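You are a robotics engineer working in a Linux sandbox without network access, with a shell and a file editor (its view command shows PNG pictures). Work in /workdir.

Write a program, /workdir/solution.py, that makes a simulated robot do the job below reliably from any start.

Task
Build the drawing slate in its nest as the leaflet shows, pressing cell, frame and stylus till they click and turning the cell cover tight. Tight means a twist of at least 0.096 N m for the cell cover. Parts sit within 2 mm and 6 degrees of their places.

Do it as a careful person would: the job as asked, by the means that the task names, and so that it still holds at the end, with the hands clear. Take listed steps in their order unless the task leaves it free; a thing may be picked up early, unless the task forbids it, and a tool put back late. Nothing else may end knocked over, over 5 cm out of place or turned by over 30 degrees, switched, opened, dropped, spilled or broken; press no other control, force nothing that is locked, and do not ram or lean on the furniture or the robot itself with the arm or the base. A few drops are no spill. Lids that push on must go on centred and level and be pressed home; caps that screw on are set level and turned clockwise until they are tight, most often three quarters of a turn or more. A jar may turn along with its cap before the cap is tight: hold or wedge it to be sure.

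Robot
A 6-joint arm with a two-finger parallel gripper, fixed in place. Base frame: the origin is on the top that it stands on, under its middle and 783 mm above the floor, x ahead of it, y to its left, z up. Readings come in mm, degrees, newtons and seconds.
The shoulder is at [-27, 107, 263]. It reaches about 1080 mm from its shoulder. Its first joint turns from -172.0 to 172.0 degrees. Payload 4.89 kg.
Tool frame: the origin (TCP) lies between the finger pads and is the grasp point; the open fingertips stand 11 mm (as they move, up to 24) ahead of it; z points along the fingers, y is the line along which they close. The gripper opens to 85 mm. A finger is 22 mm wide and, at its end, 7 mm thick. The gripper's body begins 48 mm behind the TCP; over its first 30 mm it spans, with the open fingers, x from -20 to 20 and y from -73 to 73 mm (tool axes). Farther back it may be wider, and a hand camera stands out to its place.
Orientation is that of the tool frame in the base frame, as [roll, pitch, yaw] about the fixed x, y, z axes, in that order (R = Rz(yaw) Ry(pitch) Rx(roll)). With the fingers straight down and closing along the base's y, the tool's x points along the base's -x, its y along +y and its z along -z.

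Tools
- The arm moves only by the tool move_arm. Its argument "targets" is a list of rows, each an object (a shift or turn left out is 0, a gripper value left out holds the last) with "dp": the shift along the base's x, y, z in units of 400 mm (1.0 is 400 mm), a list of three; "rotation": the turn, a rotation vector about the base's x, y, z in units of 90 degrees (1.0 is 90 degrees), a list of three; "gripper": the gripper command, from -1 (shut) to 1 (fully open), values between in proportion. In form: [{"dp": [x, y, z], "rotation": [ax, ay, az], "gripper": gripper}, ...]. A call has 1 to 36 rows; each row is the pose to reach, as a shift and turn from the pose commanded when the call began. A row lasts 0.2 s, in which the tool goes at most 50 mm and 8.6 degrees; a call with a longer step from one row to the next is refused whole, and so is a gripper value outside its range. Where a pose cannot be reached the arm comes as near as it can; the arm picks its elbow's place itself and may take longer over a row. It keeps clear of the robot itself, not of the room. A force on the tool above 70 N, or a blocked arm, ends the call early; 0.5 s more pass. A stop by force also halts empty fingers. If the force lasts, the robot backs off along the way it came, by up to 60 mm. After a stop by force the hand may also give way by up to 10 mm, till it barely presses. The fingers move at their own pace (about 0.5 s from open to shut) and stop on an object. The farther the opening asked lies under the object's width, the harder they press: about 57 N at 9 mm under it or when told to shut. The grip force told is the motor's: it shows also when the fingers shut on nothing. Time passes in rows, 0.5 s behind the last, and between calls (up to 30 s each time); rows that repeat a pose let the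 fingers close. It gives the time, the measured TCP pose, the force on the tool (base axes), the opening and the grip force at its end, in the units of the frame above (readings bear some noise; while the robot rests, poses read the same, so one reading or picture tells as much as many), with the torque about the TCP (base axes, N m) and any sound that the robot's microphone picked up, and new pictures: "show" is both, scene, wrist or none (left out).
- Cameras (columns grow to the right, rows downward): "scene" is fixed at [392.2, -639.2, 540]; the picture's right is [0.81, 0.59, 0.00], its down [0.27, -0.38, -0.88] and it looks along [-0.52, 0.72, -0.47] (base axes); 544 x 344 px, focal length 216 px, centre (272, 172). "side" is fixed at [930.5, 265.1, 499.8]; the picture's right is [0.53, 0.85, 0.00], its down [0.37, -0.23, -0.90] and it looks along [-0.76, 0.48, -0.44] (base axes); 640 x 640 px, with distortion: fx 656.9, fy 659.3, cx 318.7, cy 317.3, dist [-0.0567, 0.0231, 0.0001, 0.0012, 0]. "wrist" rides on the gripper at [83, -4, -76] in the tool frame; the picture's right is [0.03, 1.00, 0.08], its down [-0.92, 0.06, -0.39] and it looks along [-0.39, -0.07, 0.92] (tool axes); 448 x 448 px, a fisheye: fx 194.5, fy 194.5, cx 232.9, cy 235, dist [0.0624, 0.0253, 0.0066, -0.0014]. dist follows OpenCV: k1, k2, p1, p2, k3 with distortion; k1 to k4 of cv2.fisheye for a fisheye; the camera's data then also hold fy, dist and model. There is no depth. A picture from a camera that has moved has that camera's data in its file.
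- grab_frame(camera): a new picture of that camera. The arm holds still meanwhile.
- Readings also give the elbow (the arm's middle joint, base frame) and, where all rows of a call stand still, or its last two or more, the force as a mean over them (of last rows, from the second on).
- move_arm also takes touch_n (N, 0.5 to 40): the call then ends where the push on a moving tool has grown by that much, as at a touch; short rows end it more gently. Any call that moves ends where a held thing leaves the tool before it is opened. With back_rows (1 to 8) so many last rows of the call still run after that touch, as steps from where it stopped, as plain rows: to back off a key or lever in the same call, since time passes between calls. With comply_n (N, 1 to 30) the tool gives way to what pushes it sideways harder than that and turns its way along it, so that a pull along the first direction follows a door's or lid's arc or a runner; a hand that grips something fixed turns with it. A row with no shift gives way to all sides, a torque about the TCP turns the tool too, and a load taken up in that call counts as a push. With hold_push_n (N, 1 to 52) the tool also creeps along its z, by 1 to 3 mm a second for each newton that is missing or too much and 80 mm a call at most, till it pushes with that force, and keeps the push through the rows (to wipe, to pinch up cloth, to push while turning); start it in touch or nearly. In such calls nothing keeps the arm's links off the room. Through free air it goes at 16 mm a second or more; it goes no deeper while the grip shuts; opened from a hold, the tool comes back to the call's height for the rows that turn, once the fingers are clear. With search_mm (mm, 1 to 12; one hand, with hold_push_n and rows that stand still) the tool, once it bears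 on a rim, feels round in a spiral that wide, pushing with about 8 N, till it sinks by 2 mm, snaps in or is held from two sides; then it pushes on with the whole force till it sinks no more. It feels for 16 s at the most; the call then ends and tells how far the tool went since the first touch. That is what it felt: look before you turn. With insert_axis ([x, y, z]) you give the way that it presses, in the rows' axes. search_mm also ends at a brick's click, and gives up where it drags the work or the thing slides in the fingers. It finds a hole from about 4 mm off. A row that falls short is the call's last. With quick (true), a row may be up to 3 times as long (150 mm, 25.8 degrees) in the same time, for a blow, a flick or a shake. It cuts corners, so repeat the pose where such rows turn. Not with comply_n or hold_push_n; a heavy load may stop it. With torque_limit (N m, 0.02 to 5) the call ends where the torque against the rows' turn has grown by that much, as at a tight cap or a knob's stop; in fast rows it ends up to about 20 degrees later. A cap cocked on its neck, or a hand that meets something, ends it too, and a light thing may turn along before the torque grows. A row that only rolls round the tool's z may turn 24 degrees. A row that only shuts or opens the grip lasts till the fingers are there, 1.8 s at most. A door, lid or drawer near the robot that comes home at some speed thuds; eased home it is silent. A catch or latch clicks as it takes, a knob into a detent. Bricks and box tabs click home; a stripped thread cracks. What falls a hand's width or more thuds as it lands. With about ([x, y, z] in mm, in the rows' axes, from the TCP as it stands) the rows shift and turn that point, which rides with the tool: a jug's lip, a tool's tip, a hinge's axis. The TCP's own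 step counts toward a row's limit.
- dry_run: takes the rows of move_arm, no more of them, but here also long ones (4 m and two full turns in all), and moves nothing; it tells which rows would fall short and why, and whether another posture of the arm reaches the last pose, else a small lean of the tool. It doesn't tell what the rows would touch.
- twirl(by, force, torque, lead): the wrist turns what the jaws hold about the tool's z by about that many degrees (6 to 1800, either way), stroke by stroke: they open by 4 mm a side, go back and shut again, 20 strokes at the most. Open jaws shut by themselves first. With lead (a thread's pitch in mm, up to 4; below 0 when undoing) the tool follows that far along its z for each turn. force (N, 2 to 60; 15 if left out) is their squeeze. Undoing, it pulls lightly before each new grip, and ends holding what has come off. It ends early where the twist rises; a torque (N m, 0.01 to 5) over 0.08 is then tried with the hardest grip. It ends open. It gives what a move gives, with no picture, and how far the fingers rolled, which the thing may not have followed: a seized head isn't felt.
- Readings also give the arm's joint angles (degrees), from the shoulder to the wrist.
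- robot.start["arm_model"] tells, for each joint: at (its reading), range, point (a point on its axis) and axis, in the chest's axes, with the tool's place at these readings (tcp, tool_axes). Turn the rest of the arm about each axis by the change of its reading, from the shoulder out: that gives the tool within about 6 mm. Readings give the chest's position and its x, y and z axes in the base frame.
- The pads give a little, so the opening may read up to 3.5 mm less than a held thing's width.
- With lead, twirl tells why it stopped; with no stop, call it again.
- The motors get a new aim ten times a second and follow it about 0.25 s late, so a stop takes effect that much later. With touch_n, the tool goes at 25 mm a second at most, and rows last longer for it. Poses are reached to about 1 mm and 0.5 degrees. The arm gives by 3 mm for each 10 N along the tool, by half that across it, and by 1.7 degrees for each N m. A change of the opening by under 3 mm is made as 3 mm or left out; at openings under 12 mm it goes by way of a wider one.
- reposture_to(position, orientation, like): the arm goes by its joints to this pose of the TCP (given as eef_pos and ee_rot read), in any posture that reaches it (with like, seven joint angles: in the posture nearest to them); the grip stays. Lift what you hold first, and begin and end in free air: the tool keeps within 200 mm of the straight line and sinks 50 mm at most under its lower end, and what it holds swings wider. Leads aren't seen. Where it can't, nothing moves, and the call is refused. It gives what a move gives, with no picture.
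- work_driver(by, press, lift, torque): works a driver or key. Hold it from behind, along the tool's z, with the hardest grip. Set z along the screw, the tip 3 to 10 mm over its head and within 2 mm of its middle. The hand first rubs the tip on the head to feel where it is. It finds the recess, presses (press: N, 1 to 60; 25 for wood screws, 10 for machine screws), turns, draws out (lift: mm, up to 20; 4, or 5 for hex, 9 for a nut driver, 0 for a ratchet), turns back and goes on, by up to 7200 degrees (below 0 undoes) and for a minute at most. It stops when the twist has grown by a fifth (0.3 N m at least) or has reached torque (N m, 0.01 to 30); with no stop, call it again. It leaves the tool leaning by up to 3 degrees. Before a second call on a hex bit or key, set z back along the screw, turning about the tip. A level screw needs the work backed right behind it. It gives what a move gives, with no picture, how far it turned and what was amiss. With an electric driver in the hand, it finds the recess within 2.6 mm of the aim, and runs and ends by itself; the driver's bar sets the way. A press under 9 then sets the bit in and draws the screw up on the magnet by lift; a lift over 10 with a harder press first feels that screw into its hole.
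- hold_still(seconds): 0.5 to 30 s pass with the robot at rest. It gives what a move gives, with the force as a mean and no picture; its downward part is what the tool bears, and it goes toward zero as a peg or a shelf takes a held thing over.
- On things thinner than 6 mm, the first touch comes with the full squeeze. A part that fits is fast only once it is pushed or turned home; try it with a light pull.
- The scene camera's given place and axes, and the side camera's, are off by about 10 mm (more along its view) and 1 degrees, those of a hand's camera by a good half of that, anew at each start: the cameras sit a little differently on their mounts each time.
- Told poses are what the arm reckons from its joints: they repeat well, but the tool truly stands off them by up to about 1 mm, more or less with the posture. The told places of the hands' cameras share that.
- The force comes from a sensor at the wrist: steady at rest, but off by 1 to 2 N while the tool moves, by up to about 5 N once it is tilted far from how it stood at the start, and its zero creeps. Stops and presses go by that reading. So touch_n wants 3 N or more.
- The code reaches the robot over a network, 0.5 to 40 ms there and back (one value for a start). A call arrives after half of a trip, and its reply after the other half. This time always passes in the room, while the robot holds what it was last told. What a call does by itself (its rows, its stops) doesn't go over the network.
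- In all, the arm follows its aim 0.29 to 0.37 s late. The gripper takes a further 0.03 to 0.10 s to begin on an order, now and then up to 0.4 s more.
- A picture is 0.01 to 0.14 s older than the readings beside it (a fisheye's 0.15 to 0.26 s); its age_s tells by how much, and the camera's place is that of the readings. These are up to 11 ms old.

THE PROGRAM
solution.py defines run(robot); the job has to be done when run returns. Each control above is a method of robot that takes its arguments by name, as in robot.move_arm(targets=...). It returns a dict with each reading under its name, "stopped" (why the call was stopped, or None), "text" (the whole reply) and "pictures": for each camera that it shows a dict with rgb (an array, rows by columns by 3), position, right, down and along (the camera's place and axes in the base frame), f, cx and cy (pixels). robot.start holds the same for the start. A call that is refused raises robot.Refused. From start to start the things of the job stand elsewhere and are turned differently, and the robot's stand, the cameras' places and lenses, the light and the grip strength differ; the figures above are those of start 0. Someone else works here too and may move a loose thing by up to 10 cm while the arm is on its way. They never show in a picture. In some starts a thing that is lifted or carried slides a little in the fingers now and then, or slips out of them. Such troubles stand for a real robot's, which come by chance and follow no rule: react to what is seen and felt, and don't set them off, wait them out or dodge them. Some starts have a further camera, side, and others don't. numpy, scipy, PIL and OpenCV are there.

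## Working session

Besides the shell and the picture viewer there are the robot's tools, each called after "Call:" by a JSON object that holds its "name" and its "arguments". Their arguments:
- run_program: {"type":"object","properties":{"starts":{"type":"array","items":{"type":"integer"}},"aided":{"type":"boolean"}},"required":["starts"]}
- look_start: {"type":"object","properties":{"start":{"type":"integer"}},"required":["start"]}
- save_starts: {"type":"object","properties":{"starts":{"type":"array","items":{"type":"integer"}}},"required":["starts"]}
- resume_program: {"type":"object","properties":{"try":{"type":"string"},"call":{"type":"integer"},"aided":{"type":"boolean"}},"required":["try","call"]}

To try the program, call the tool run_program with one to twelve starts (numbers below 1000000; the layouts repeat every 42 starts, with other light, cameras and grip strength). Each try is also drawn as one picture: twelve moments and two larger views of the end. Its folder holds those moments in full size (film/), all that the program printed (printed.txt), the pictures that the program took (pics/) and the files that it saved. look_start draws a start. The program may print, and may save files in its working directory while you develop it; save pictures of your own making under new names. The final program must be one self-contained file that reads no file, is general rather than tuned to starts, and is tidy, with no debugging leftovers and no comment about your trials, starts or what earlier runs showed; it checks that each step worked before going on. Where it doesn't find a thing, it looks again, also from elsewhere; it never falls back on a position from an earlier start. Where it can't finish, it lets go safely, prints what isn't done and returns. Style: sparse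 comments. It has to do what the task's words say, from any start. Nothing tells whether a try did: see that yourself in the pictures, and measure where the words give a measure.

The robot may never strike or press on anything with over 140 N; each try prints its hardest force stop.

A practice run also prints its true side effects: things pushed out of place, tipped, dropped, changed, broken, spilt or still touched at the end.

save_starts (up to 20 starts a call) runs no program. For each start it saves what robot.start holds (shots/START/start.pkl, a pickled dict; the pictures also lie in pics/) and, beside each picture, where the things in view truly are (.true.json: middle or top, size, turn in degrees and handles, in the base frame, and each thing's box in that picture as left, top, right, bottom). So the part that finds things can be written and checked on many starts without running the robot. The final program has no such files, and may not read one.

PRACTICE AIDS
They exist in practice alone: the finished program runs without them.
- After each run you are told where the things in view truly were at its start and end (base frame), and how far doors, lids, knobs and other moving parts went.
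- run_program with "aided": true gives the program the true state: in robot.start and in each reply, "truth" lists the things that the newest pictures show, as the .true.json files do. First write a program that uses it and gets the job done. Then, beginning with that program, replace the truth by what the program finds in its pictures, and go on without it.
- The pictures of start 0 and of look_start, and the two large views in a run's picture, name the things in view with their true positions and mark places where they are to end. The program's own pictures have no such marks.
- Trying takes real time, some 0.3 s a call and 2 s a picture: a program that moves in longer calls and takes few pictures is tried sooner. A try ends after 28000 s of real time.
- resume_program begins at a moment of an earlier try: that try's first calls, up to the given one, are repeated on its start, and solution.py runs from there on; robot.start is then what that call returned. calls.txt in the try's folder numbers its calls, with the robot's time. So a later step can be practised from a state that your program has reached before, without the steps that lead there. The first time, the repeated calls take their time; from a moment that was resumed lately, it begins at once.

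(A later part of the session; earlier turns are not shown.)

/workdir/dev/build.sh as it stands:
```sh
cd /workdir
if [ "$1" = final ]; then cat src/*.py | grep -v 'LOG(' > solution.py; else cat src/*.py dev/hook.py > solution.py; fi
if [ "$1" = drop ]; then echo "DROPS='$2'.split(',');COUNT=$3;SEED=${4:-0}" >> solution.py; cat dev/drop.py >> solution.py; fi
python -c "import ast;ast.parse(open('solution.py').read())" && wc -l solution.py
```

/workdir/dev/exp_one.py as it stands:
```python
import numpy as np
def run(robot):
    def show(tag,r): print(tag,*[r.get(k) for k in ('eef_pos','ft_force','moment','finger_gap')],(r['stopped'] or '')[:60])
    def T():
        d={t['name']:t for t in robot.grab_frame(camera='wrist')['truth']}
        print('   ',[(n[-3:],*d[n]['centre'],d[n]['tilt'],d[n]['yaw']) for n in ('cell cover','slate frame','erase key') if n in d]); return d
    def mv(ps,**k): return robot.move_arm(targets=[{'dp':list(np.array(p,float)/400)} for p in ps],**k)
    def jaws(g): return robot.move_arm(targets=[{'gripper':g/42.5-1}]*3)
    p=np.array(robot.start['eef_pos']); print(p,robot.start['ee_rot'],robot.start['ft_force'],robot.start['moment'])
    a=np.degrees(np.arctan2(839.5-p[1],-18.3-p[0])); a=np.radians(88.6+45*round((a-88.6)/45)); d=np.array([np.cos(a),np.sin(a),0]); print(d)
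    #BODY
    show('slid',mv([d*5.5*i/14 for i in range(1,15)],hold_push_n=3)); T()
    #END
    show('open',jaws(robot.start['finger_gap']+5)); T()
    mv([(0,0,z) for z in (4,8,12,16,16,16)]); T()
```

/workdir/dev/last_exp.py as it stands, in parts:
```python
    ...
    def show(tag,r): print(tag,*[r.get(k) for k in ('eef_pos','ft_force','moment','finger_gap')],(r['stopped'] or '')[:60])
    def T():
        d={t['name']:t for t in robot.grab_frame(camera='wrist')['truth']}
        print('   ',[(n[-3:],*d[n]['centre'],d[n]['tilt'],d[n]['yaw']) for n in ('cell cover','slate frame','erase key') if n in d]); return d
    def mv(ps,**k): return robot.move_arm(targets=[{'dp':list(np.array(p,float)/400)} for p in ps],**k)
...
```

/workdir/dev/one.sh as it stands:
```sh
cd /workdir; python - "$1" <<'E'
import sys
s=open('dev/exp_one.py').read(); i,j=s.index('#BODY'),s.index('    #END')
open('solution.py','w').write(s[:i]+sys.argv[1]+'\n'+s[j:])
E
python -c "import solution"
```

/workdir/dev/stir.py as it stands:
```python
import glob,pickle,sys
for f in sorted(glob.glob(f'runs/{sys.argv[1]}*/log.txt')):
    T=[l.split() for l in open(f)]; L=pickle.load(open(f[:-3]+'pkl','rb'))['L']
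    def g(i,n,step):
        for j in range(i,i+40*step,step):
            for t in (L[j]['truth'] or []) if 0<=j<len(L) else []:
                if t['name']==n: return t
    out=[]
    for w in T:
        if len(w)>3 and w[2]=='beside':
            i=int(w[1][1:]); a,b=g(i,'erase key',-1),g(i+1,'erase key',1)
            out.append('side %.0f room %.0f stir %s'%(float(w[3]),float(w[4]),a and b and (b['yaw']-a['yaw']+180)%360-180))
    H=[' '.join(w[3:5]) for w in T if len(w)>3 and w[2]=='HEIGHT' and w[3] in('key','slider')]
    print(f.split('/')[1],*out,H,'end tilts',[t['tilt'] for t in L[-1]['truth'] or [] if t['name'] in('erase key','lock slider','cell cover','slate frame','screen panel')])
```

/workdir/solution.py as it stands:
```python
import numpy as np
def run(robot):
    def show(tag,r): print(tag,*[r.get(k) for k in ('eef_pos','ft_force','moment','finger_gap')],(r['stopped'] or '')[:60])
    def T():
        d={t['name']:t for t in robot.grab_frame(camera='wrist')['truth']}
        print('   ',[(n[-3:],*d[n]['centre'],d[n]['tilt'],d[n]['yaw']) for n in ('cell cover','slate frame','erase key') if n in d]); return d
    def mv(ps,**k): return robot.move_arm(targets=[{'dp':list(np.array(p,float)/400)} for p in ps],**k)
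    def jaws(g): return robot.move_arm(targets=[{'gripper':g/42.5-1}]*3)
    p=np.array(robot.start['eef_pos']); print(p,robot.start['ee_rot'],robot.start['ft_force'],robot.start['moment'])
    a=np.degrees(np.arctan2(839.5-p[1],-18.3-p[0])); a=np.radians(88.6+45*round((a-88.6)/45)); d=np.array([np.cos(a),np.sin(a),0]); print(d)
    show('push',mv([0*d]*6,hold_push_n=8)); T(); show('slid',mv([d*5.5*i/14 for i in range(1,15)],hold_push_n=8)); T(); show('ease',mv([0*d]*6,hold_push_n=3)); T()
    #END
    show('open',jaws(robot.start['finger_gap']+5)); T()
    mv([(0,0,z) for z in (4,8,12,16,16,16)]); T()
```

Call:
{"name": "resume_program", "arguments": {"try": "102_start12616", "call": 484, "aided": true}}

```text
start 12616: the program ran to its end; ended at 915 s after 10 calls; force stops 0; side effects: none; picture: runs/106_start12616/film.png
truly, at the start (base frame, mm): round magnet middle [145.0, 920.0, 13.0], turned 73.0 degrees; round magnet middle [140.0, 813.0, 13.0], turned -79.0 degrees; slate circuit board middle [70.0, 593.0, 14.0], turned -117.0 degrees; erase key middle [76.0, 684.0, 4.0], turned 89.0 degrees; lock slider middle [114.0, 666.0, 6.0], turned -116.0 degrees; screen panel middle [68.0, 477.0, 14.0], turned -84.0 degrees; coin cell middle [137.0, 705.0, 12.0], turned -85.0 degrees; slate frame middle [-98.0, 457.0, 12.0], turned 124.0 degrees; cell cover middle [197.0, 835.0, 4.0], turned 166.0 degrees; stylus middle [0.0, 636.0, 8.0], turned 65.0 degrees; slate parts board middle [31.0, 523.0, 7.0], turned 86.0 degrees
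truly, at the end (base frame, mm): erase key middle [17.0, 840.0, 21.0], turned 132.0 degrees; lock slider middle [37.0, 800.0, 17.0], turned -92.0 degrees; screen panel middle [-4.0, 765.0, 17.0], turned -92.0 degrees; slate frame middle [-3.0, 784.0, 22.0], turned 88.0 degrees; cell cover middle [-18.0, 840.0, 29.0], turned 70.0 degrees; stylus middle [0.0, 636.0, 8.0], turned 65.0 degrees; slate back middle [-3.0, 784.0, 13.0], turned 88.0 degrees; small parts board middle [142.0, 835.0, 4.0], turned 89.0 degrees; slate leaflet middle [-7.0, 1094.0, 129.0], turned 89.0 degrees; battery middle [-302.0, 940.0, 7.0], turned -97.0 degrees; front shell middle [-315.0, 897.0, 8.0], turned 81.0 degrees; toy handle number three middle [-313.0, 942.0, 4.0], turned -97.0 degrees; slate parts board middle [31.0, 523.0, 7.0], turned 86.0 degrees; battery middle [-281.0, 612.0, 7.0], turned -88.0 degrees; toy handle number two middle [-292.0, 611.0, 4.0], turned -88.0 degrees; front shell middle [-288.0, 567.0, 8.0], turned 90.0 degrees
[-17.9 845.5  47.3] [-179.7, 0.1, 28.5] [-1.4, -0.5, 3.0] [0.08, -0.22, 0.01]
[-0.02443218 -0.99970149  0.        ]
push [-18.0, 845.6, 46.8] [-1.3, -2.8, 7.9] [0.04, -0.16, 0.01] 29.7 
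    [('ver', -19.0, 845.0, 30.0, 0, 70.0), ('ame', -3.0, 784.0, 22.0, 0, 88.0), ('key', 18.0, 839.0, 21.0, 0, 133.0)]
slid [-17.9, 842.2, 46.8] [-0.8, 4.0, 8.1] [0.05, -0.21, 0.04] 29.7 
    [('ver', -19.0, 842.0, 30.0, 0, 70.0), ('ame', -3.0, 783.0, 22.0, 0, 89.0), ('key', 18.0, 838.0, 21.0, 0, 133.0)]
ease [-17.6, 840.2, 46.7] [0.3, 0.6, 3.1] [0.07, -0.21, 0.03] 29.7 
    [('ver', -18.0, 840.0, 29.0, 0, 70.0), ('ame', -3.0, 784.0, 22.0, 0, 89.0), ('key', 17.0, 839.0, 21.0, 0, 132.0)]
open [-17.9, 839.9, 46.3] [-0.4, -0.7, 0.5] [0.08, -0.08, 0.01] 34.3 
    [('ver', -18.0, 840.0, 29.0, 0, 70.0), ('ame', -3.0, 784.0, 22.0, 0, 88.0), ('key', 17.0, 840.0, 21.0, 0, 132.0)]
    [('ver', -18.0, 840.0, 29.0, 0, 70.0), ('ame', -3.0, 784.0, 22.0, 0, 88.0), ('key', 17.0, 840.0, 21.0, 0, 132.0)]
```

```bash
cd /workdir && sh dev/one.sh "show('push',mv([0*d]*6,hold_push_n=10))
    show('a',mv([d*i*0.5 for i in range(1,8)],hold_push_n=10))
    for i in range(12):
        r=mv([d*.25,d*.5,d*.5],hold_push_n=10,show='wrist'); t={t['name']:t for t in r['truth']}; print(4+i*.5,r['eef_pos'][1:],r['ft_force'],t['cell cover']['centre'][1:],t['slate frame']['centre'][1],t['erase key']['yaw'],r.get('heard',''))
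    show('ease',mv([-d*3]*6,hold_push_n=3)); T()"
```

```text
(no output)
```

Call:
{"name": "resume_program", "arguments": {"try": "102_start12616", "call": 484, "aided": true}}

```text
start 12616: the program ran to its end; ended at 930 s after 20 calls; force stops 0; side effects: none; picture: runs/107_start12616/film.png
truly, at the start (base frame, mm): round magnet middle [145.0, 920.0, 13.0], turned 73.0 degrees; round magnet middle [140.0, 813.0, 13.0], turned -79.0 degrees; slate circuit board middle [70.0, 593.0, 14.0], turned -117.0 degrees; erase key middle [76.0, 684.0, 4.0], turned 89.0 degrees; lock slider middle [114.0, 666.0, 6.0], turned -116.0 degrees; screen panel middle [68.0, 477.0, 14.0], turned -84.0 degrees; coin cell middle [137.0, 705.0, 12.0], turned -85.0 degrees; slate frame middle [-98.0, 457.0, 12.0], turned 124.0 degrees; cell cover middle [197.0, 835.0, 4.0], turned 166.0 degrees; stylus middle [0.0, 636.0, 8.0], turned 65.0 degrees; slate parts board middle [31.0, 523.0, 7.0], turned 86.0 degrees
truly, at the end (base frame, mm): erase key middle [16.0, 840.0, 21.0], turned 134.0 degrees; lock slider middle [37.0, 800.0, 17.0], turned -92.0 degrees; screen panel middle [-4.0, 765.0, 17.0], turned -91.0 degrees; slate frame middle [-3.0, 784.0, 22.0], turned 88.0 degrees; cell cover middle [-18.0, 840.0, 29.0], turned 70.0 degrees; stylus middle [0.0, 636.0, 8.0], turned 65.0 degrees; slate back middle [-3.0, 784.0, 13.0], turned 88.0 degrees; small parts board middle [142.0, 835.0, 4.0], turned 89.0 degrees; slate leaflet middle [-7.0, 1094.0, 129.0], turned 89.0 degrees; battery middle [-302.0, 940.0, 7.0], turned -97.0 degrees; front shell middle [-315.0, 897.0, 8.0], turned 81.0 degrees; toy handle number three middle [-313.0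, 942.0, 4.0], turned -97.0 degrees; slate parts board middle [31.0, 523.0, 7.0], turned 86.0 degrees; battery middle [-281.0, 612.0, 7.0], turned -88.0 degrees; toy handle number two middle [-292.0, 611.0, 4.0], turned -88.0 degrees; front shell middle [-288.0, 567.0, 8.0], turned 90.0 degrees
[-17.9 845.5  47.3] [-179.7, 0.1, 28.5] [-1.4, -0.5, 3.0] [0.08, -0.22, 0.01]
[-0.02443218 -0.99970149  0.        ]
push [-18.1, 845.7, 46.7] [-1.1, -3.3, 8.7] [0.03, -0.16, 0.0] 29.7 
a [-18.1, 844.2, 46.7] [-0.9, 4.5, 9.4] [0.07, -0.22, 0.03] 29.7 
4.0 [843.7, 46.7] [-0.5, 4.8, 9.5] [843.0, 30.0] 783.0 133.0 
4.5 [843.0, 46.7] [-1.9, 5.4, 9.6] [843.0, 30.0] 783.0 133.0 
5.0 [842.9, 46.7] [-0.4, 5.6, 10.9] [842.0, 30.0] 783.0 133.0 
5.5 [842.2, 46.7] [-0.6, 5.2, 10.8] [842.0, 30.0] 783.0 133.0 
6.0 [841.8, 46.7] [-0.5, 5.2, 9.2] [842.0, 30.0] 783.0 133.0 
6.5 [840.2, 46.3] [-0.1, 1.1, 11.3] [840.0, 29.0] 784.0 134.0 
7.0 [839.9, 46.3] [-0.8, 3.1, 10.2] [839.0, 29.0] 783.0 134.0 
7.5 [839.4, 46.6] [-0.5, 3.0, 9.9] [839.0, 29.0] 783.0 134.0 
8.0 [839.3, 46.6] [-0.6, 4.4, 9.9] [839.0, 29.0] 783.0 134.0 
8.5 [839.3, 46.7] [-0.7, 8.2, 9.1] [839.0, 29.0] 783.0 134.0 
9.0 [839.3, 46.6] [-0.7, 7.6, 10.6] [839.0, 29.0] 783.0 134.0 
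9.5 [838.6, 46.6] [-0.4, 9.2, 9.7] [839.0, 29.0] 783.0 134.0 
ease [-17.6, 838.9, 46.8] [-0.7, 1.2, 1.3] [-0.06, -0.13, 0.01] 29.7 
    [('ver', -18.0, 839.0, 29.0, 0, 70.0), ('ame', -3.0, 783.0, 22.0, 0, 88.0), ('key', 16.0, 839.0, 21.0, 0, 134.0)]
open [-17.5, 838.8, 46.2] [0.3, -0.6, 1.9] [-0.02, -0.13, 0.01] 34.8 
    [('ver', -18.0, 840.0, 29.0, 0, 70.0), ('ame', -3.0, 784.0, 22.0, 0, 89.0), ('key', 16.0, 840.0, 21.0, 0, 134.0)]
    [('ver', -18.0, 840.0, 29.0, 0, 70.0), ('ame', -3.0, 784.0, 22.0, 0, 88.0), ('key', 16.0, 840.0, 21.0, 0, 134.0)]
```

```bash
cd /workdir && sh dev/one.sh "show('slid',mv([d*5.5*i/17 for i in range(1,18)],hold_push_n=3)); T()"
```

```text
(no output)
```

Call:
{"name": "resume_program", "arguments": {"try": "102_start12616", "call": 484, "aided": true}}

```text
start 12616: the program ran to its end; ended at 912 s after 6 calls; force stops 0; side effects: none; picture: runs/108_start12616/film.png
truly, at the start (base frame, mm): round magnet middle [145.0, 920.0, 13.0], turned 73.0 degrees; round magnet middle [140.0, 813.0, 13.0], turned -79.0 degrees; slate circuit board middle [70.0, 593.0, 14.0], turned -117.0 degrees; erase key middle [76.0, 684.0, 4.0], turned 89.0 degrees; lock slider middle [114.0, 666.0, 6.0], turned -116.0 degrees; screen panel middle [68.0, 477.0, 14.0], turned -84.0 degrees; coin cell middle [137.0, 705.0, 12.0], turned -85.0 degrees; slate frame middle [-98.0, 457.0, 12.0], turned 124.0 degrees; cell cover middle [197.0, 835.0, 4.0], turned 166.0 degrees; stylus middle [0.0, 636.0, 8.0], turned 65.0 degrees; slate parts board middle [31.0, 523.0, 7.0], turned 86.0 degrees
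truly, at the end (base frame, mm): erase key middle [17.0, 839.0, 21.0], turned 133.0 degrees; lock slider middle [36.0, 800.0, 17.0], turned -92.0 degrees; screen panel middle [-4.0, 766.0, 17.0], turned -91.0 degrees; slate frame middle [-3.0, 784.0, 22.0], turned 88.0 degrees; cell cover middle [-18.0, 840.0, 29.0], turned 70.0 degrees; stylus middle [0.0, 636.0, 8.0], turned 65.0 degrees; slate back middle [-3.0, 784.0, 13.0], turned 88.0 degrees; small parts board middle [142.0, 835.0, 4.0], turned 89.0 degrees; slate leaflet middle [-7.0, 1094.0, 129.0], turned 89.0 degrees; battery middle [-302.0, 940.0, 7.0], turned -97.0 degrees; front shell middle [-315.0, 897.0, 8.0], turned 81.0 degrees; toy handle number three middle [-313.0, 942.0, 4.0], turned -97.0 degrees; slate parts board middle [31.0, 523.0, 7.0], turned 86.0 degrees; battery middle [-281.0, 612.0, 7.0], turned -88.0 degrees; toy handle number two middle [-292.0, 611.0, 4.0], turned -88.0 degrees; front shell middle [-288.0, 567.0, 8.0], turned 90.0 degrees
[-17.9 845.5  47.3] [-179.7, 0.1, 28.5] [-1.4, -0.5, 3.0] [0.08, -0.22, 0.01]
[-0.02443218 -0.99970149  0.        ]
slid [-17.5, 839.9, 46.7] [-0.6, 0.5, 3.0] [0.09, -0.15, 0.02] 29.7 
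    [('ver', -18.0, 839.0, 29.0, 0, 70.0), ('ame', -3.0, 783.0, 22.0, 0, 89.0), ('key', 17.0, 838.0, 21.0, 0, 134.0)]
open [-17.5, 839.6, 46.2] [-0.8, -1.2, 1.9] [-0.02, -0.19, -0.01] 34.8 
    [('ver', -18.0, 840.0, 29.0, 0, 70.0), ('ame', -3.0, 784.0, 22.0, 0, 89.0), ('key', 17.0, 839.0, 21.0, 0, 133.0)]
    [('ver', -18.0, 840.0, 29.0, 0, 70.0), ('ame', -3.0, 784.0, 22.0, 0, 88.0), ('key', 17.0, 839.0, 21.0, 0, 133.0)]
```

```bash
cd /workdir && python - <<'E'
s=open('dev/exp_one.py').read()
s=s.replace("a=np.degrees(np.arctan2(839.5-p[1],-18.3-p[0])); a=np.radians(88.6+45*round((a-88.6)/45))","hx,hy,yw=(-18.3,839.5,88.6) if p[1]>0 else (713.5,-459,-41); a=np.degrees(np.arctan2(hy-p[1],hx-p[0])); a=np.radians(yw+45*round((a-yw)/45))")
open('dev/exp_one.py','w').write(s)
E
sh dev/one.sh "T(); show('push',mv([0*d]*6,hold_push_n=12)); show('slid',mv([d*8*i/20 for i in range(1,21)],hold_push_n=12)); T(); show('ease',mv([-d*2.5]*6,hold_push_n=3))"; grep -n -E "^ *36[4-9]" runs/089_start8434/calls.txt | cut -c1-200
```

```text
364:364 663.6 s move_arm
365:365 665.3 s move_arm
366:366 668.2 s move_arm
367:367 670.1 s move_arm
368:368 674.2 s move_arm
369:369 675.6 s move_arm
```

Call:
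{"name": "resume_program", "arguments": {"try": "089_start8434", "call": 367, "aided": true}}

```text
start 8434: the program ran to its end; ended at 682 s after 9 calls; force stops 0; side effects: none; picture: runs/109_start8434/film.png
truly, at the start (base frame, mm): round magnet middle [517.0, -534.0, 10.0], turned -46.0 degrees; round magnet middle [584.0, -596.0, 10.0], turned 137.0 degrees; slate circuit board middle [430.0, -347.0, 10.0], turned 138.0 degrees; erase key middle [675.0, -543.0, 0.0], turned -175.0 degrees; lock slider middle [520.0, -560.0, 9.0], turned 175.0 degrees; screen panel middle [345.0, -274.0, 10.0], turned 155.0 degrees; coin cell middle [658.0, -655.0, 9.0], turned 142.0 degrees; slate frame middle [426.0, -134.0, 7.0], turned -116.0 degrees; cell cover middle [542.0, -473.0, 1.0], turned -172.0 degrees; stylus middle [609.0, -231.0, -2.0], turned 150.0 degrees; slate parts board middle [404.0, -278.0, 3.0], turned -42.0 degrees
truly, at the end (base frame, mm): erase key middle [691.0, -484.0, 17.0], turned 137.0 degrees; lock slider middle [651.0, -475.0, 13.0], turned 142.0 degrees; screen panel middle [650.0, -425.0, 13.0], turned 139.0 degrees; slate frame middle [664.0, -437.0, 18.0], turned -41.0 degrees; cell cover middle [714.0, -459.0, 24.0], turned 155.0 degrees; stylus middle [609.0, -231.0, -2.0], turned 150.0 degrees; slate back middle [664.0, -437.0, 8.0], turned -41.0 degrees; small parts board middle [605.0, -612.0, 1.0], turned -41.0 degrees; slate leaflet middle [926.0, -636.0, 126.0], turned -42.0 degrees; front shell middle [950.0, -264.0, 4.0], turned -48.0 degrees; toy handle number three middle [982.0, -294.0, 0.0], turned 134.0 degrees; battery middle [705.0, -112.0, 4.0], turned 143.0 degrees; toy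 handle number two middle [712.0, -103.0, 0.0], turned 143.0 degrees; slate parts board middle [404.0, -278.0, 3.0], turned -42.0 degrees; front shell middle [676.0, -78.0, 4.0], turned -39.0 degrees
[ 709.6 -454.6   41.2] [179.8, 0.0, 94.5] [0.1, -0.4, 1.7] [0.02, 0.0, 0.02]
[ 0.75470958 -0.65605903  0.        ]
    [('ver', 709.0, -455.0, 25.0, 1, 155.0), ('ame', 663.0, -436.0, 18.0, 0, -41.0), ('key', 692.0, -484.0, 17.0, 0, 137.0)]
push [710.1, -455.4, 40.9] [-1.8, 1.9, 12.7] [0.09, 0.24, -0.02] 28.1 
slid [714.0, -458.4, 41.0] [-7.1, 6.9, 12.7] [0.17, 0.11, 0.05] 28.1 
    [('ver', 714.0, -459.0, 24.0, 0, 155.0), ('ame', 664.0, -437.0, 18.0, 0, -41.0), ('key', 691.0, -484.0, 17.0, 0, 137.0)]
ease [713.9, -458.2, 41.2] [-0.6, -0.5, 3.2] [0.09, -0.01, 0.04] 28.1 
open [713.8, -458.2, 40.7] [-0.4, 0.2, 2.3] [0.04, -0.02, 0.01] 32.8 
    [('ver', 714.0, -459.0, 24.0, 0, 155.0), ('ame', 664.0, -437.0, 18.0, 0, -41.0), ('key', 691.0, -484.0, 17.0, 0, 137.0)]
    [('ver', 714.0, -459.0, 24.0, 0, 155.0), ('ame', 664.0, -437.0, 18.0, 0, -41.0), ('key', 691.0, -484.0, 17.0, 0, 137.0)]
```

```bash
cd /workdir && cat > dev/side.sh <<'E'
# usage: side.sh ANGLE FORCE STEPS LENGTH
sh dev/one.sh "b=a+np.radians($1); e=np.array([np.cos(b),np.sin(b),0]); U=np.array([0,0,1.]); s=5.5*d+5.5*e; T()
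    mv([3*U,6*U,9*U,9*U,9*U+s/2,9*U+s,9*U+s,9*U+s]); mv([-U*i for i in range(1,13)],touch_n=3.5)
    show('push',mv([0*d]*6,hold_push_n=$2)); show('slid',mv([-e*$4*i/$3 for i in range(1,$3+1)],hold_push_n=$2)); show('ease',mv([e*($4-5.5)]*6,hold_push_n=3))"
E
sh dev/side.sh 90 12 19 7.5
```

```text
(no output)
```

Call:
{"name": "resume_program", "arguments": {"try": "089_start8434", "call": 367, "aided": true}}

```text
start 8434: the program ran to its end; ended at 687 s after 10 calls; force stops 0; side effects: none; picture: runs/110_start8434/film.png
truly, at the start (base frame, mm): round magnet middle [517.0, -534.0, 10.0], turned -46.0 degrees; round magnet middle [584.0, -596.0, 10.0], turned 137.0 degrees; slate circuit board middle [430.0, -347.0, 10.0], turned 138.0 degrees; erase key middle [675.0, -543.0, 0.0], turned -175.0 degrees; lock slider middle [520.0, -560.0, 9.0], turned 175.0 degrees; screen panel middle [345.0, -274.0, 10.0], turned 155.0 degrees; coin cell middle [658.0, -655.0, 9.0], turned 142.0 degrees; slate frame middle [426.0, -134.0, 7.0], turned -116.0 degrees; cell cover middle [542.0, -473.0, 1.0], turned -172.0 degrees; stylus middle [609.0, -231.0, -2.0], turned 150.0 degrees; slate parts board middle [404.0, -278.0, 3.0], turned -42.0 degrees
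truly, at the end (base frame, mm): erase key middle [693.0, -484.0, 20.0], turned 125.0 degrees; lock slider middle [652.0, -475.0, 13.0], turned 140.0 degrees; screen panel middle [650.0, -424.0, 13.0], turned 139.0 degrees; slate frame middle [664.0, -436.0, 18.0], turned -41.0 degrees; cell cover middle [714.0, -459.0, 24.0], turned 155.0 degrees; stylus middle [609.0, -231.0, -2.0], turned 150.0 degrees; slate back middle [664.0, -436.0, 8.0], turned -41.0 degrees; small parts board middle [605.0, -612.0, 1.0], turned -41.0 degrees; slate leaflet middle [926.0, -636.0, 126.0], turned -42.0 degrees; front shell middle [950.0, -264.0, 4.0], turned -48.0 degrees; toy handle number three middle [982.0, -294.0, 0.0], turned 134.0 degrees; battery middle [705.0, -112.0, 4.0], turned 143.0 degrees; toy handle number two middle [712.0, -103.0, 0.0], turned 143.0 degrees; slate parts board middle [404.0, -278.0, 3.0], turned -42.0 degrees; front shell middle [676.0, -78.0, 4.0], turned -39.0 degrees
[ 709.6 -454.6   41.2] [179.8, 0.0, 94.5] [0.1, -0.4, 1.7] [0.02, 0.0, 0.02]
[ 0.75470958 -0.65605903  0.        ]
    [('ver', 709.0, -455.0, 25.0, 1, 155.0), ('ame', 663.0, -436.0, 18.0, 0, -41.0), ('key', 692.0, -484.0, 17.0, 0, 137.0)]
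push [717.9, -454.6, 41.0] [-2.0, 2.2, 12.7] [0.08, 0.22, -0.02] 28.1 
slid [713.9, -459.5, 40.9] [1.5, 2.3, 11.6] [0.08, 0.21, -0.04] 28.1 
ease [713.4, -458.7, 41.1] [1.1, -0.9, 2.9] [-0.01, 0.13, 0.04] 28.1 
open [713.3, -458.6, 40.6] [-0.4, 0.1, 2.1] [0.07, 0.09, 0.0] 32.8 
    [('ver', 714.0, -459.0, 24.0, 0, 155.0), ('ame', 664.0, -436.0, 18.0, 0, -41.0), ('key', 693.0, -484.0, 20.0, 48, 125.0)]
    [('ver', 714.0, -459.0, 24.0, 0, 155.0), ('ame', 664.0, -436.0, 18.0, 0, -41.0), ('key', 693.0, -484.0, 20.0, 48, 125.0)]
```

```bash
cd /workdir && sh dev/build.sh final && python dev/stir.py 101 2>&1 | tail -13; cat dev/mksquare.py; cat dev/lib.py | head -60; cat dev/mkresume.py; cat dev/square_tail.py; cat runs/102_start12616/printed.txt; ls runs/102_start12616/pics | grep wrist.png | awk -F_ '$1>=484{printf $1" "}'
```

```text
1732 solution.py
101_start12601 side 0 room 7 stir 0.0 ['slider -0.03', 'key -0.09', 'slider 0.17', 'key 0.17'] end tilts [0, 0, 0, 0, 0]
101_start12607 side 0 room 1 stir 1.0 ['slider -0.05', 'key -0.64', 'slider -0.23', 'key -0.30'] end tilts [0, 0, 0, 0, 0]
101_start12610 side 0 room 21 stir 1.0 ['slider -0.09', 'key -0.20', 'slider -0.17', 'key -0.30'] end tilts [0, 0, 0, 0, 0]
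101_start12615 side 0 room 12 stir 1.0 ['slider -0.10', 'key -0.40', 'slider 0.09', 'key -0.20'] end tilts [0, 0, 0, 0, 0]
101_start12617 side 0 room 40 stir 4.0 ['slider -0.19', 'key -0.17', 'slider -0.11', 'key -0.33'] end tilts [0, 0, 0, 0, 0]
101_start12619 side 0 room 10 stir -2.0 ['slider -0.08', 'key -0.07', 'slider -0.20', 'key -0.05'] end tilts [0, 0, 0, 0, 0]
101_start12625 side 0 room 13 stir 0.0 ['slider -0.08', 'key -0.25', 'slider -0.16', 'key -0.09'] end tilts [0, 0, 0, 0, 0]
101_start12627 side 0 room 8 stir -9.0 ['slider 0.16', 'key 0.13', 'slider 0.14', 'key 0.09'] end tilts [0, 0, 0, 0, 0]
101_start12629 side 0 room 7 stir 0.0 ['slider 0.05', 'key -0.20', 'slider 0.15', 'key -0.12'] end tilts [0, 0, 0, 0, 0]
101_start12630 side 0 room -0 stir 9.0 ['slider -0.24', 'key -0.36', 'slider -0.20', 'key -0.38'] end tilts [0, 0, 0, 0, 0]
101_start12634 side 0 room 4 stir 1.0 ['slider 0.40', 'key -0.05', 'slider 0.20', 'key 0.09'] end tilts [0, 0, 0, 0, 0]
101_start12639 side 0 room 3 stir 0.0 ['slider -0.18', 'key 0.09', 'slider 0.10', 'key -0.05'] end tilts [0, 0, 0, 0, 0]
from geo import *
import json,base64
arm,S,k=fake(34); p,R,k,cp,cR=pickle.load(open('dev/leaf.pkl','rb'))[34]
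c=arm.robot.start['pictures']['wrist']; lens=arm.pose.inv()@Pose(c['position'],np.c_[c['right'],c['down'],c['along']])
F=sorted(glob.glob('runs/089_start8434/pics/*wrist.png'),key=lambda f:int(f.split('/')[-1].split('_')[0]))[2:9]
m=Pose(); V=[]; bal=1.0
for f in F:
    j=json.load(open(f[:-3]+'json')); j['rgb']=cv2.imread(f)[:,:,::-1]
    V.append(View(j,Pose(j['position'],np.c_[j['right'],j['down'],j['along']])@lens.inv(),85,m,bal))
    if len(V)==1: bal=white_balance(V[0])
s,kk,q=calibrate(V[:4],spot_nest(V[0])); s,kk,q=calibrate(V,s); print(s.p,s.yaw,kk,q,m.p,'| layout',S.p,S.yaw,k)
rise=S.p[2]-s.p[2]
if abs(rise)<2.5:
    s=s.shifted(rise*UP); m.p=m.p+rise*V[0].told.R[2]; s,kk,q=calibrate(V,s,level_known=True); print(s.p,kk,q)
X=dict(S=(s.p,s.R,kk),mount=(m.p,m.R),balance=bal,model=arm.robot.start['arm_model'],leaf=(cp,cR))
open('dev/square_tail.py','w').write('''
import base64
_X=pickle.loads(base64.b64decode(%r))
def _ri(self,robot):
    robot.start=dict(robot.r.start,pictures=robot.grab_frame(camera='wrist')['pictures'],arm_model=_X['model'],truth=[1]); _i(self,robot)
    self.done,self.todo=self.todo,[]
Job.__init__=_ri
def _build(job):
    b=job.bench=Bench.__new__(Bench); arm=b.arm=job.arm; b.slate=Pose(*_X['S'][:2]); b.scale=_X['S'][2]; b.parts=make_parts(b.scale); b.posts=[]; b.surveys=1
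    b.to_leaflet=(Pose(*_X['leaf'])@Pose(R=turn([-28,0,0]))).inv()
    arm.room=lambda p: box_distance(b.to_leaflet(p) - [230, 2, 160], [230, 5, 165]); arm.exits=b.exits; arm.mount=Pose(*_X['mount']); arm.balance=_X['balance']
    b.leads={n:[] for n in b.parts}; b.seated=[]; b.strayed=set(); job.threaded=False
    for st in STEPS: b.seated.append(Sighting(b.parts[st.name],job.seat(st),[0]))
    job.review()
Job.build=_build
'''%base64.b64encode(pickle.dumps(X)))
import sys,glob,pickle,os,re
sys.path.insert(0,'/workdir/dev')
from mont import mont
for f in sorted(glob.glob('/workdir/src/*.py')): exec(compile(open(f).read(),f,'exec'))
np.set_printoptions(suppress=True,precision=2,linewidth=200)
def survey(s):
    f=sorted(g for g in glob.glob(f'/workdir/runs/*_start{s}/log.pkl') if 9<=int(g.split('/')[-2][:3])<=SURV)[-1]
    d=pickle.load(open(f,'rb')); m=Pose(); V=[]
    for l in d['L']:
        v=View(l['pic'],Pose(l['p'],l['R']),l['gap'],m); v.tag=l['tag']; v.truth=l['truth']; v.l=l; V.append(v)
    return V,Pose(*d['S']),m
SURV=13
def truth(V,name):
    for v in V:
        t=[t for t in v.truth if t['name']==name]
        if t: return t
def bgr(x): return np.ascontiguousarray(np.clip(x,0,255).astype(np.uint8)[:,:,::-1])
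def mosaic(V,S,step=1.5):
    acc=0;w=0
    for v in V:
        if v.tag in('over','nest'):
            P=Plan(v,S@Pose([-110,-50,0]),(760,500),step)
            G=P.place(np.stack(np.meshgrid(np.arange(P.rgb.shape[1]),np.arange(P.rgb.shape[0])),-1))
            k=(P.clear+1e-9)*(200/np.linalg.norm(G-v.pose.p,axis=-1))**30
            acc=acc+P.rgb*k[...,None];w=w+k[...,None]
    return bgr((acc/w)[::-1])
def close0():
    L=pickle.load(open('/workdir/runs/006_start0/log.pkl','rb')); x=np.load('/workdir/dev/x0.npy'); m=Pose(x[:3],turn(x[3:])); V=[]
    for l in L:
        v=View(l['pic'],tool_pose(dict(eef_pos=l['p'],ee_rot=l['rot'])),l['gap'],m); v.tag=l['tag']; v.truth=l['truth']; v.l=l; V.append(v)
    return V,m
class Zoom:
    """perspective crop aimed at a point"""
    def __init__(s,v,P,size,n=400,up=None):
        d=unit(np.array(P,float)-v.pose.p); ex=unit(np.cross(d,UP if up is None else up)); ey=np.cross(d,ex)
        s.v=v; s.P=np.array(P,float); s.R=np.array([ex,ey,d]).T; s.k=n/size; s.n=n
        g=(np.arange(n)-(n-1)/2)/s.k; X,Y=np.meshgrid(g,g)
        uv=v.project(s.P+X[...,None]*ex+Y[...,None]*ey).astype(np.float32)
        s.im=bgr(cv2.remap(v.rgb,uv,None,cv2.INTER_CUBIC))
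    def px(s,Q):
        q=(np.asarray(Q,float)-s.v.pose.p)@s.R; D=np.linalg.norm(s.P-s.v.pose.p)
        return q[...,:2]/q[...,2:]*D*s.k+(s.n-1)/2
    def dots(s,Q,c=(0,0,255),r=1):
        for p in s.px(Q).reshape(-1,2): cv2.circle(s.im,(int(p[0]*8),int(p[1]*8)),int(r*8),c,-1,cv2.LINE_AA,3)
        return s
def cal(s):
    V,S,m=survey(s); p,R,k,m.p,m.R=pickle.load(open('/workdir/dev/cal.pkl','rb'))[s]
    g=white_balance([v for v in V if v.tag=='nest'][0])
    for v in V: v.clear=v._clear_mask(); v.rgb=np.float32(v.rgb*g)
    return V,Pose(p,R),k
def runlog(r,last=True):
    d=pickle.load(open(glob.glob(f'/workdir/runs/{r}/log.pkl')[0],'rb')); m=Pose(*d['L'][-1]['mount']); V=[]
    for l in d['L']:
        v=View(l['pic'],Pose(l['p'],l['R']),l['gap'],m,l.get('balance',1)); v.tag=l['tag']; v.truth=l.get('truth') or []; v.l=l; V.append(v)
    p,R,k=d['L'][0].get('S',(0*UP,np.eye(3),1))
    return V,Pose(p,R),k
# python dev/mkresume.py RUN T : after build.sh, append the state of RUN at the trouble at time T; prints the call to resume from
from geo import *
import base64
run,t=sys.argv[1],float(sys.argv[2]); d=pickle.load(open(f'runs/{run}/log.pkl','rb')); B=[b for b in d['B'] if b['t']<=t][-1]
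st=pickle.load(open(f"shots/{int(run.split('start')[1])%42}/start.pkl",'rb'))
X=dict(B=B,S=d['L'][0]['S'],mount=d['L'][-1]['mount'],balance=d['L'][-1]['balance'],model=st['arm_model'])
open('solution.py','a').write('''
import base64
_X=pickle.loads(base64.b64decode(%r))
def _ri(self,robot):
    robot.start=dict(robot.r.start,pictures=robot.grab_frame(camera='wrist')['pictures'],arm_model=_X['model'],truth=[1]); _i(self,robot)
    n=len(_X['B']['seated']); self.done,self.todo=self.todo[:n],self.todo[n:%s]
Job.__init__=_ri
def _rb(b,arm):
    B=_X['B']; b.arm=arm; b.slate=Pose(*_X['S'][:2]); b.scale=_X['S'][2]; b.parts=make_parts(b.scale); b.posts=B['posts']; b.to_leaflet=Pose(*B['leaf']); b.surveys=1
    arm.room=lambda p: box_distance(b.to_leaflet(p) - [230, 2, 160], [230, 5, 165]); arm.exits=b.exits; arm.mount=Pose(*_X['mount']); arm.balance=_X['balance']
    un=lambda x: Sighting(b.parts[x['name']],Pose(x['p'],x['R']),x['views'])
    b.leads={n:[un(x) for x in l] for n,l in B['leads'].items()}; b.seated=[un(x) for x in B['seated']]; n=B['seen']['name']; b.strayed={n}
    b.leads[n][0].pose=Pose([*arm.pose.p[:2],b.slate.p[2]])
Bench.__init__=_rb
'''%(base64.b64encode(pickle.dumps(X)),'n+1' if 'all' not in sys.argv else ''))
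print([l.split()[0] for l in open(f'runs/{run}/calls.txt') if 'move_arm' in l and float(l.split()[1])<=t+.6][-1])

import base64
_X=pickle.loads(base64.b64decode(b'gASVgwYAAAAAAAB9lCiMAVOUjBZudW1weS5fY29yZS5tdWx0aWFycmF5lIwMX3JlY29uc3RydWN0lJOUjAVudW1weZSMB25kYXJyYXmUk5RLAIWUQwFilIeUUpQoSwFLA4WUaAWMBWR0eXBllJOUjAJmOJSJiIeUUpQoSwOMATyUTk5OSv////9K/////0sAdJRiiUMYhbfqAiS+hED7j/vE7jd7wHSCVH8lFPk/lHSUYmgEaAdLAIWUaAmHlFKUKEsBSwNLA4aUaBGJQ0iHOOtyNU/oPxGzzGJFz+Q/I0a/N8XTar+5fZaxU8/kv4gRNdszT+g/JN+5qpBmXL/XG5bsZEpWP4iISOPHO2w//w2XmvH/7z+UdJRiaAKMBnNjYWxhcpSTlGgRQwj5QzG4167vP5SGlFKUh5SMBW1vdW50lGgEaAdLAIWUaAmHlFKUKEsBSwOFlGgRiUMYpFgUPcxpE0CW+aEr8QwOQCdCc33d1hnAlHSUYmgEaAdLAIWUaAmHlFKUKEsBSwNLA4aUaBGJQ0gsYwXxg//vP8i7/uattXy//No1mLUIgT/l04kKLLZ8P4bS7nnM/+8/URogDJ2s/L4LPCFxgAiBvzl3C1ijcxY/I99fdbf/7z+UdJRihpSMB2JhbGFuY2WUaARoB0sAhZRoCYeUUpQoSwFLA4WUaA6MAmY0lImIh5RSlChLA2gSTk5OSv////9K/////0sAdJRiiUMMQJl4P1h8hT99fHw/lHSUYowFbW9kZWyUfZQojAJhdJRdlChHwFQRR64UeuFHQDQj1wo9cKRHAAAAAAAAAABHQFfB64UeuFJHQFzLhR64UexHQFZ/XCj1wo9HwFQSj1wo9cNljAVyYW5nZZRdlChdlChHwGVAAAAAAABHQGVAAAAAAABlXZQoR8BXwAAAAAAAR0BcAAAAAAAAZV2UKEcAAAAAAAAAAEcAAAAAAAAAAGVdlChHQAAAAAAAAABHQGSAAAAAAABlXZQoR8BQgAAAAAAAR0BxEAAAAAAAZV2UKEfAZUAAAAAAAEdAZUAAAAAAAGVdlChHwGXgAAAAAABHQGXgAAAAAABlZYwFcG9pbnSUXZQoXZQoR0BOAAAAAAAARwAAAAAAAAAARwAAAAAAAAAAZV2UKEdAaIAAAAAAAEdAN0zMzMzMzUcAAAAAAAAAAGVdlChHQGiAAAAAAABHQDdMzMzMzM1HAAAAAAAAAABlXZQoR0BW5mZmZmZmR8Bh4zMzMzMzR0B48AAAAAAAZV2UKEdAYvMzMzMzM0fAfsszMzMzM0dAbQmZmZmZmmVdlChHQHFLMzMzMzNHwH10zMzMzM1HQG0JmZmZmZplXZQoR0ByWzMzMzMzR8CBzmZmZmZmR0BgiZmZmZmaZWWMBGF4aXOUXZQoXZQoRwAAAAAAAAAARwAAAAAAAAAARz/wAAAAAAAAZV2UKEc/74oJAt4A0kc/xaHKwIMSb0cAAAAAAAAAAGVdlChHAAAAAAAAAABHAAAAAAAAAABHAAAAAAAAAABlXZQoRz/vigkC3gDSRz/FocrAgxJvRwAAAAAAAAAAZV2UKEe/74oJAt4A0ke/xaHKwIMSb0cAAAAAAAAAAGVdlChHv8WhysCDEm9HP++KCQLeANJHvxo24uscQy1lXZQoRz8aNuLrHEMtR78aNuLrHEMtR7/wAAAAAAAAZWWMBnNsaWRlc5RdlCiJiYmJiYmJZYwDdGNwlF2UKEdAclszMzMzM0fAgc5mZmZmZkfAI2ZmZmZmZmWMCXRvb2xfYXhlc5RdlChdlChHv/AAAAAAAABHvzOpKjBVMmFHvxo24uscQy1lXZQoR78zqSowVTJhRz/wAAAAAAAAR78aNuLrHEMtZV2UKEc/Gjbi6xxDLUe/Gjbi6xxDLUe/8AAAAAAAAGVldYwEbGVhZpRoBGgHSwCFlGgJh5RSlChLAUsDhZRoDowCZjiUiYiHlFKUKEsDaBJOTk5K/////0r/////SwB0lGKJQxjDNk2EEQqGQAhq930iqIHAx3acIdRlGcCUdJRiaARoB0sAhZRoCYeUUpQoSwFLA0sDhpRoDowCZjiUiYiHlFKUKEsDaBJOTk5K/////0r/////SwB0lGKJQ0jpLRKug7XnP3RII8/LfeU/bIp6ayDcU78MhlU/zH3lv60nDj+Ftec/pDRMvr6/Mj9xApd8wdxRP+wiRGj6ukM/qXadX/7/7z+UdJRihpR1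Lg=='))
def _ri(self,robot):
    robot.start=dict(robot.r.start,pictures=robot.grab_frame(camera='wrist')['pictures'],arm_model=_X['model'],truth=[1]); _i(self,robot)
    self.done,self.todo=self.todo,[]
Job.__init__=_ri
def _build(job):
    b=job.bench=Bench.__new__(Bench); arm=b.arm=job.arm; b.slate=Pose(*_X['S'][:2]); b.scale=_X['S'][2]; b.parts=make_parts(b.scale); b.posts=[]; b.surveys=1
    b.to_leaflet=(Pose(*_X['leaf'])@Pose(R=turn([-28,0,0]))).inv()
    arm.room=lambda p: box_distance(b.to_leaflet(p) - [230, 2, 160], [230, 5, 165]); arm.exits=b.exits; arm.mount=Pose(*_X['mount']); arm.balance=_X['balance']
    b.leads={n:[] for n in b.parts}; b.seated=[]; b.strayed=set(); job.threaded=False
    for st in STEPS: b.seated.append(Sighting(b.parts[st.name],job.seat(st),[0]))
    job.review()
    if job.todo: job.bench.seated.append(job.install(job.todo[0])); job.done.append(job.todo.pop(0)); job.review()
Job.build=_build
Trying the cover again: it slipped out of the fingers.
Trying the cover again: the fingers did not get round the cover's fin.
Trying the cover again: the fingers did not get round the cover's fin.
Trying the cover again: the fingers did not get round the cover's fin.
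Trying the cover again: the fingers did not get round the cover's fin.
Trying the slider again: it is no longer in its seat.
Trying the key again: it is no longer in its seat.
Trying the slider again: it slipped out of the fingers.
Trying the slider again: something is in the way beside the slider.
Stopped: the key was not found. Not done: key.
1001 1003 1005 1007 1010 1013 1015 1017 1022 495 497 499 501 504 515 517 520 543 546 575 579 582 585 593 596 599 602 614 617 620 623 634 637 640 643 695 697 699 713 719 721 732 741 743 745 748 763 766 768 771 778 780 782 785 802 810 812 814 824 827 829 831 833 835 837 839 841 843 845 847 850 852 854 856 858 860 862 865 868 870 872 874 877 879 881 883 885 887 889 891 893 895 897 900 902 904 906 908 910 913 916 918 921 924 927 929 931 933 935 937 939 941 943 945 947 949 951 953 955 959 961 963 966 968 970 973 975 977 979 981 983 985 987 989 991 993 995 997 999 
```

```bash
cd /workdir && cat dev/geo.py dev/zoomseq.py dev/build.sh; ls dev/*.py | tr '\n' ' '; tail -3 runs/110_start8434/calls.txt runs/103_start12616/calls.txt; sed -n 484,500p runs/102_start12616/calls.txt | tr '\n' ';'
```

```text
import sys; sys.path.insert(0,'/workdir/dev')
from lib import *
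class NS(dict):
    __getattr__=dict.__getitem__
_ob=oblong
def rect(l,w,l0,w0,r=0): return _ob(l0,w0,r)*[l/l0,w/w0]
def circ(d,d0): return circle(d0)*d/d0
def prism(o,z0,z1,full=False,**k):
    s=loft(o,(0,2),sharp=True,**{'tone':(1,1,1),**k}); s=s.only(lambda x,y,z:(z>1.9)|full); e=s.edges.copy(); e[:,0,2]=z0+e[:,0,2]/2*(z1-z0)
    sol=[(n,np.where(n[:,2]>.9,z1,np.where(n[:,2]<-.9,-z0,d))) for n,d in s.solids]
    return Shape(e,s.traits,sol)
def pfit(views,model,P,reaches=(4,3,2,1.5),inside=None):
    names=list(P); x0=np.array([P[n][0] for n in names],float)
    b=lambda x: model(NS(zip(names,x0+x)))
    x,q=fit(views,b,[P[n][1] for n in names],inside,reaches)
    r=NS(zip(names,x0+x)); print(' '.join(f'{n}={r[n]:.2f}' for n in names if P[n][1]),'q',q.round(2))
    return r,b(x)
def over(v,shape,P,size,n=500,up=None,r=.8):
    z=Zoom(v,P,size,n,up); seen,o=shape.shown(v.pose.p)
    return z.dots(shape.edges[seen&o,0],(0,0,255),r).dots(shape.edges[seen&~o,0],(0,255,255),r).im
def backmodel(p):
    k=1.005
    s=prism(rect(p.L,p.W,150,92,7),0,p.H,solid=False,tone=(-.3,0,1))
    s+=prism(rect(p.L-2*p.t,p.W-2*p.t,146,88,5),p.fl,p.H,hole=True)
    for x in (p.m1,p.m2):
        s+=(prism(circ(p.od,23),p.fl,p.rh,solid=False)+prism(circ(p.id,20),p.fl,p.rh,hole=True)).at([x,p.my,0])
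    for x in (p.r1,p.r2): s+=prism(rect(p.rw,56,2,56),p.fl,p.ribh).at([x,0,0])
    for sx in (-1,1):
        for sy in (-1,1):
            s+=prism(rect(9,p.bt,9,2),p.fl,p.bh).at([p.sx+sx*(p.bx-4),sy*(p.by+p.bt/2),0])
            s+=prism(rect(p.bt,9,2,9),p.fl,p.bh).at([p.sx+sx*(p.bx+p.bt/2),sy*(p.by-4),0])
    for x in (p.p1,p.p2): s+=(prism(circ(p.pd,6),p.fl,p.ph)+prism(circ(p.pd2,3),p.ph,p.ph2)).at([x,p.py,0])
    for y in (p.s1,p.s2): s+=prism(rect(p.sl,p.sw,14,2),p.fl,p.sh).at([p.sxx,y,0])
    s+=(prism(rect(p.kl+2*p.kt,p.kw+2*p.kt,18,11),p.fl,p.kh,solid=False)+prism(rect(p.kl,p.kw,16,9),p.fl,p.kh,hole=True)).at([p.kx,p.ky,0])
    return s.at([p.x,p.y,p.z],turn([p.a,p.b,0])@turn([0,0,p.yaw]),k)
def fake(s):
    p,R,k,cp,cR=pickle.load(open('/workdir/dev/leaf.pkl','rb'))[s]; S=Pose(p,R); tl=(Pose(cp,cR)@Pose(R=turn([-28,0,0]))).inv()
    class Rb: start=pickle.load(open(f'/workdir/shots/{s}/start.pkl','rb'))
    arm=Arm(Rb); arm.room=lambda p: box_distance(tl(p) - [230, 2, 160], [230, 5, 165]); arm.corner=S.inv()(cp)
    return arm,S,k
def replay(run,t):
    """offline Job as it was at the find nearest to time t"""
    V,S,k=runlog(run); d=pickle.load(open(f'/workdir/runs/{run}/log.pkl','rb')); B=min(d['B'],key=lambda b:abs(b['t']-t)); s=int(run.split('start')[1])%42
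    class Rb: start=pickle.load(open(f'/workdir/shots/{s}/start.pkl','rb'))
    job=Job(Rb); job.blocked=[]; b=job.bench=Bench.__new__(Bench); b.arm=job.arm; b.slate=S; b.scale=k; b.parts=make_parts(k); b.posts=B['posts']; b.to_leaflet=Pose(*B['leaf'])
    job.arm.room=lambda p: box_distance(b.to_leaflet(p) - [230, 2, 160], [230, 5, 165]); job.arm.exits=b.exits
    def un(x):
        part=b.parts[x['name']]
        if x['body'] is not None: part=[p for p in part.postures()[1:] if np.allclose(p.body.R,x['body'])][0]
        return Sighting(part,Pose(x['p'],x['R']),x['views'] and [V[min(i,len(V)-1)] for i in x['views']])
    b.leads={n:[un(x) for x in l] for n,l in B['leads'].items()}; b.seated=[un(x) for x in B['seated']]
    return job,un(B['seen']),V
import sys,glob,json,cv2,numpy as np
# RUN first last x y z size
r=sys.argv[1]; a,b=map(int,sys.argv[2:4]); P=np.array(list(map(float,sys.argv[4:7]))); size=float(sys.argv[7]); n=int(sys.argv[8]) if len(sys.argv)>8 else 200
ims=[]
for f in sorted(glob.glob(f'runs/{r}/pics/*wrist.png'),key=lambda f:int(f.split('/')[-1].split('_')[0])):
    k=int(f.split('/')[-1].split('_')[0])
    if not a<=k<=b: continue
    j=json.load(open(f[:-3]+'json')); R=np.array([j['right'],j['down'],j['along']]); c=np.array(j['position'])
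    d=(P-c); D=np.linalg.norm(d); d/=D
    if (R@d)[2]<0.3 or D>260: continue
    ex=np.cross(d,[0,0,1.]); ex/=np.linalg.norm(ex); ey=np.cross(d,ex)
    g=(np.arange(n)-(n-1)/2)*size/n; X,Y=np.meshgrid(g,g)
    v=(P+X[...,None]*ex+Y[...,None]*ey-c)@R.T
    rr=np.hypot(v[...,0],v[...,1]); th=np.arctan2(rr,v[...,2]); K=j['dist']
    td=th*(1+K[0]*th**2+K[1]*th**4+K[2]*th**6+K[3]*th**8)
    uv=(v[...,:2]*(td/rr)[...,None]*j['f']+[j['cx'],j['cy']]).astype(np.float32)
    im=cv2.remap(cv2.imread(f),uv,None,cv2.INTER_CUBIC)
    cv2.putText(im,str(k),(3,14),0,.5,(255,255,255),2); ims.append(im)
w=1400//n
while len(ims)%w: ims.append(ims[0]*0)
cv2.imwrite('v/a.png',np.vstack([np.hstack(ims[i:i+w]) for i in range(0,len(ims),w)]))
print(len(ims))
cd /workdir
if [ "$1" = final ]; then cat src/*.py | grep -v 'LOG(' > solution.py; else cat src/*.py dev/hook.py > solution.py; fi
if [ "$1" = drop ]; then echo "DROPS='$2'.split(',');COUNT=$3;SEED=${4:-0}" >> solution.py; cat dev/drop.py >> solution.py; fi
python -c "import ast;ast.parse(open('solution.py').read())" && wc -l solution.py
dev/at.py dev/ba0.py dev/base0.py dev/calls.py dev/cam0.py dev/drop.py dev/e.py dev/early.py dev/ed.py dev/endcheck.py dev/evalcheck.py dev/evalspot.py dev/exp1.py dev/exp2.py dev/exp_cov.py dev/exp_cov2.py dev/exp_loop.py dev/exp_one.py dev/exp_slide.py dev/geo.py dev/hook.py dev/hop.py dev/kt.py dev/last_exp.py dev/leaf.py dev/leaf2.py dev/lib.py dev/mkcal.py dev/mkresume.py dev/mksquare.py dev/mont.py dev/ov.py dev/pairs.py dev/rel.py dev/show.py dev/slides.py dev/square_tail.py dev/stir.py dev/stray.py dev/sum.py dev/survey.py dev/t.py dev/t2.py dev/trk.py dev/unused.py dev/zoomseq.py 484 904.5 s move_arm;485 908.0 s move_arm;486 909.4 s move_arm;487 911.3 s move_arm;488 912.7 s move_arm;489 915.9 s move_arm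;490 918.0 s move_arm;491 918.1 s grab_frame;492 922.9 s move_arm;493 924.6 s move_arm;494 924.7 s grab_frame;495 926.3 s move_arm;496 929.4 s move_arm;497 931.1 s move_arm;498 932.9 s move_arm;499 934.6 s move_arm;500 936.3 s move_arm;tail: option used in invalid context -- 3
```

```bash
cd /workdir && python dev/zoomseq.py 102_start12616 824 870 13 852 29 90 240
```

```text
15
```

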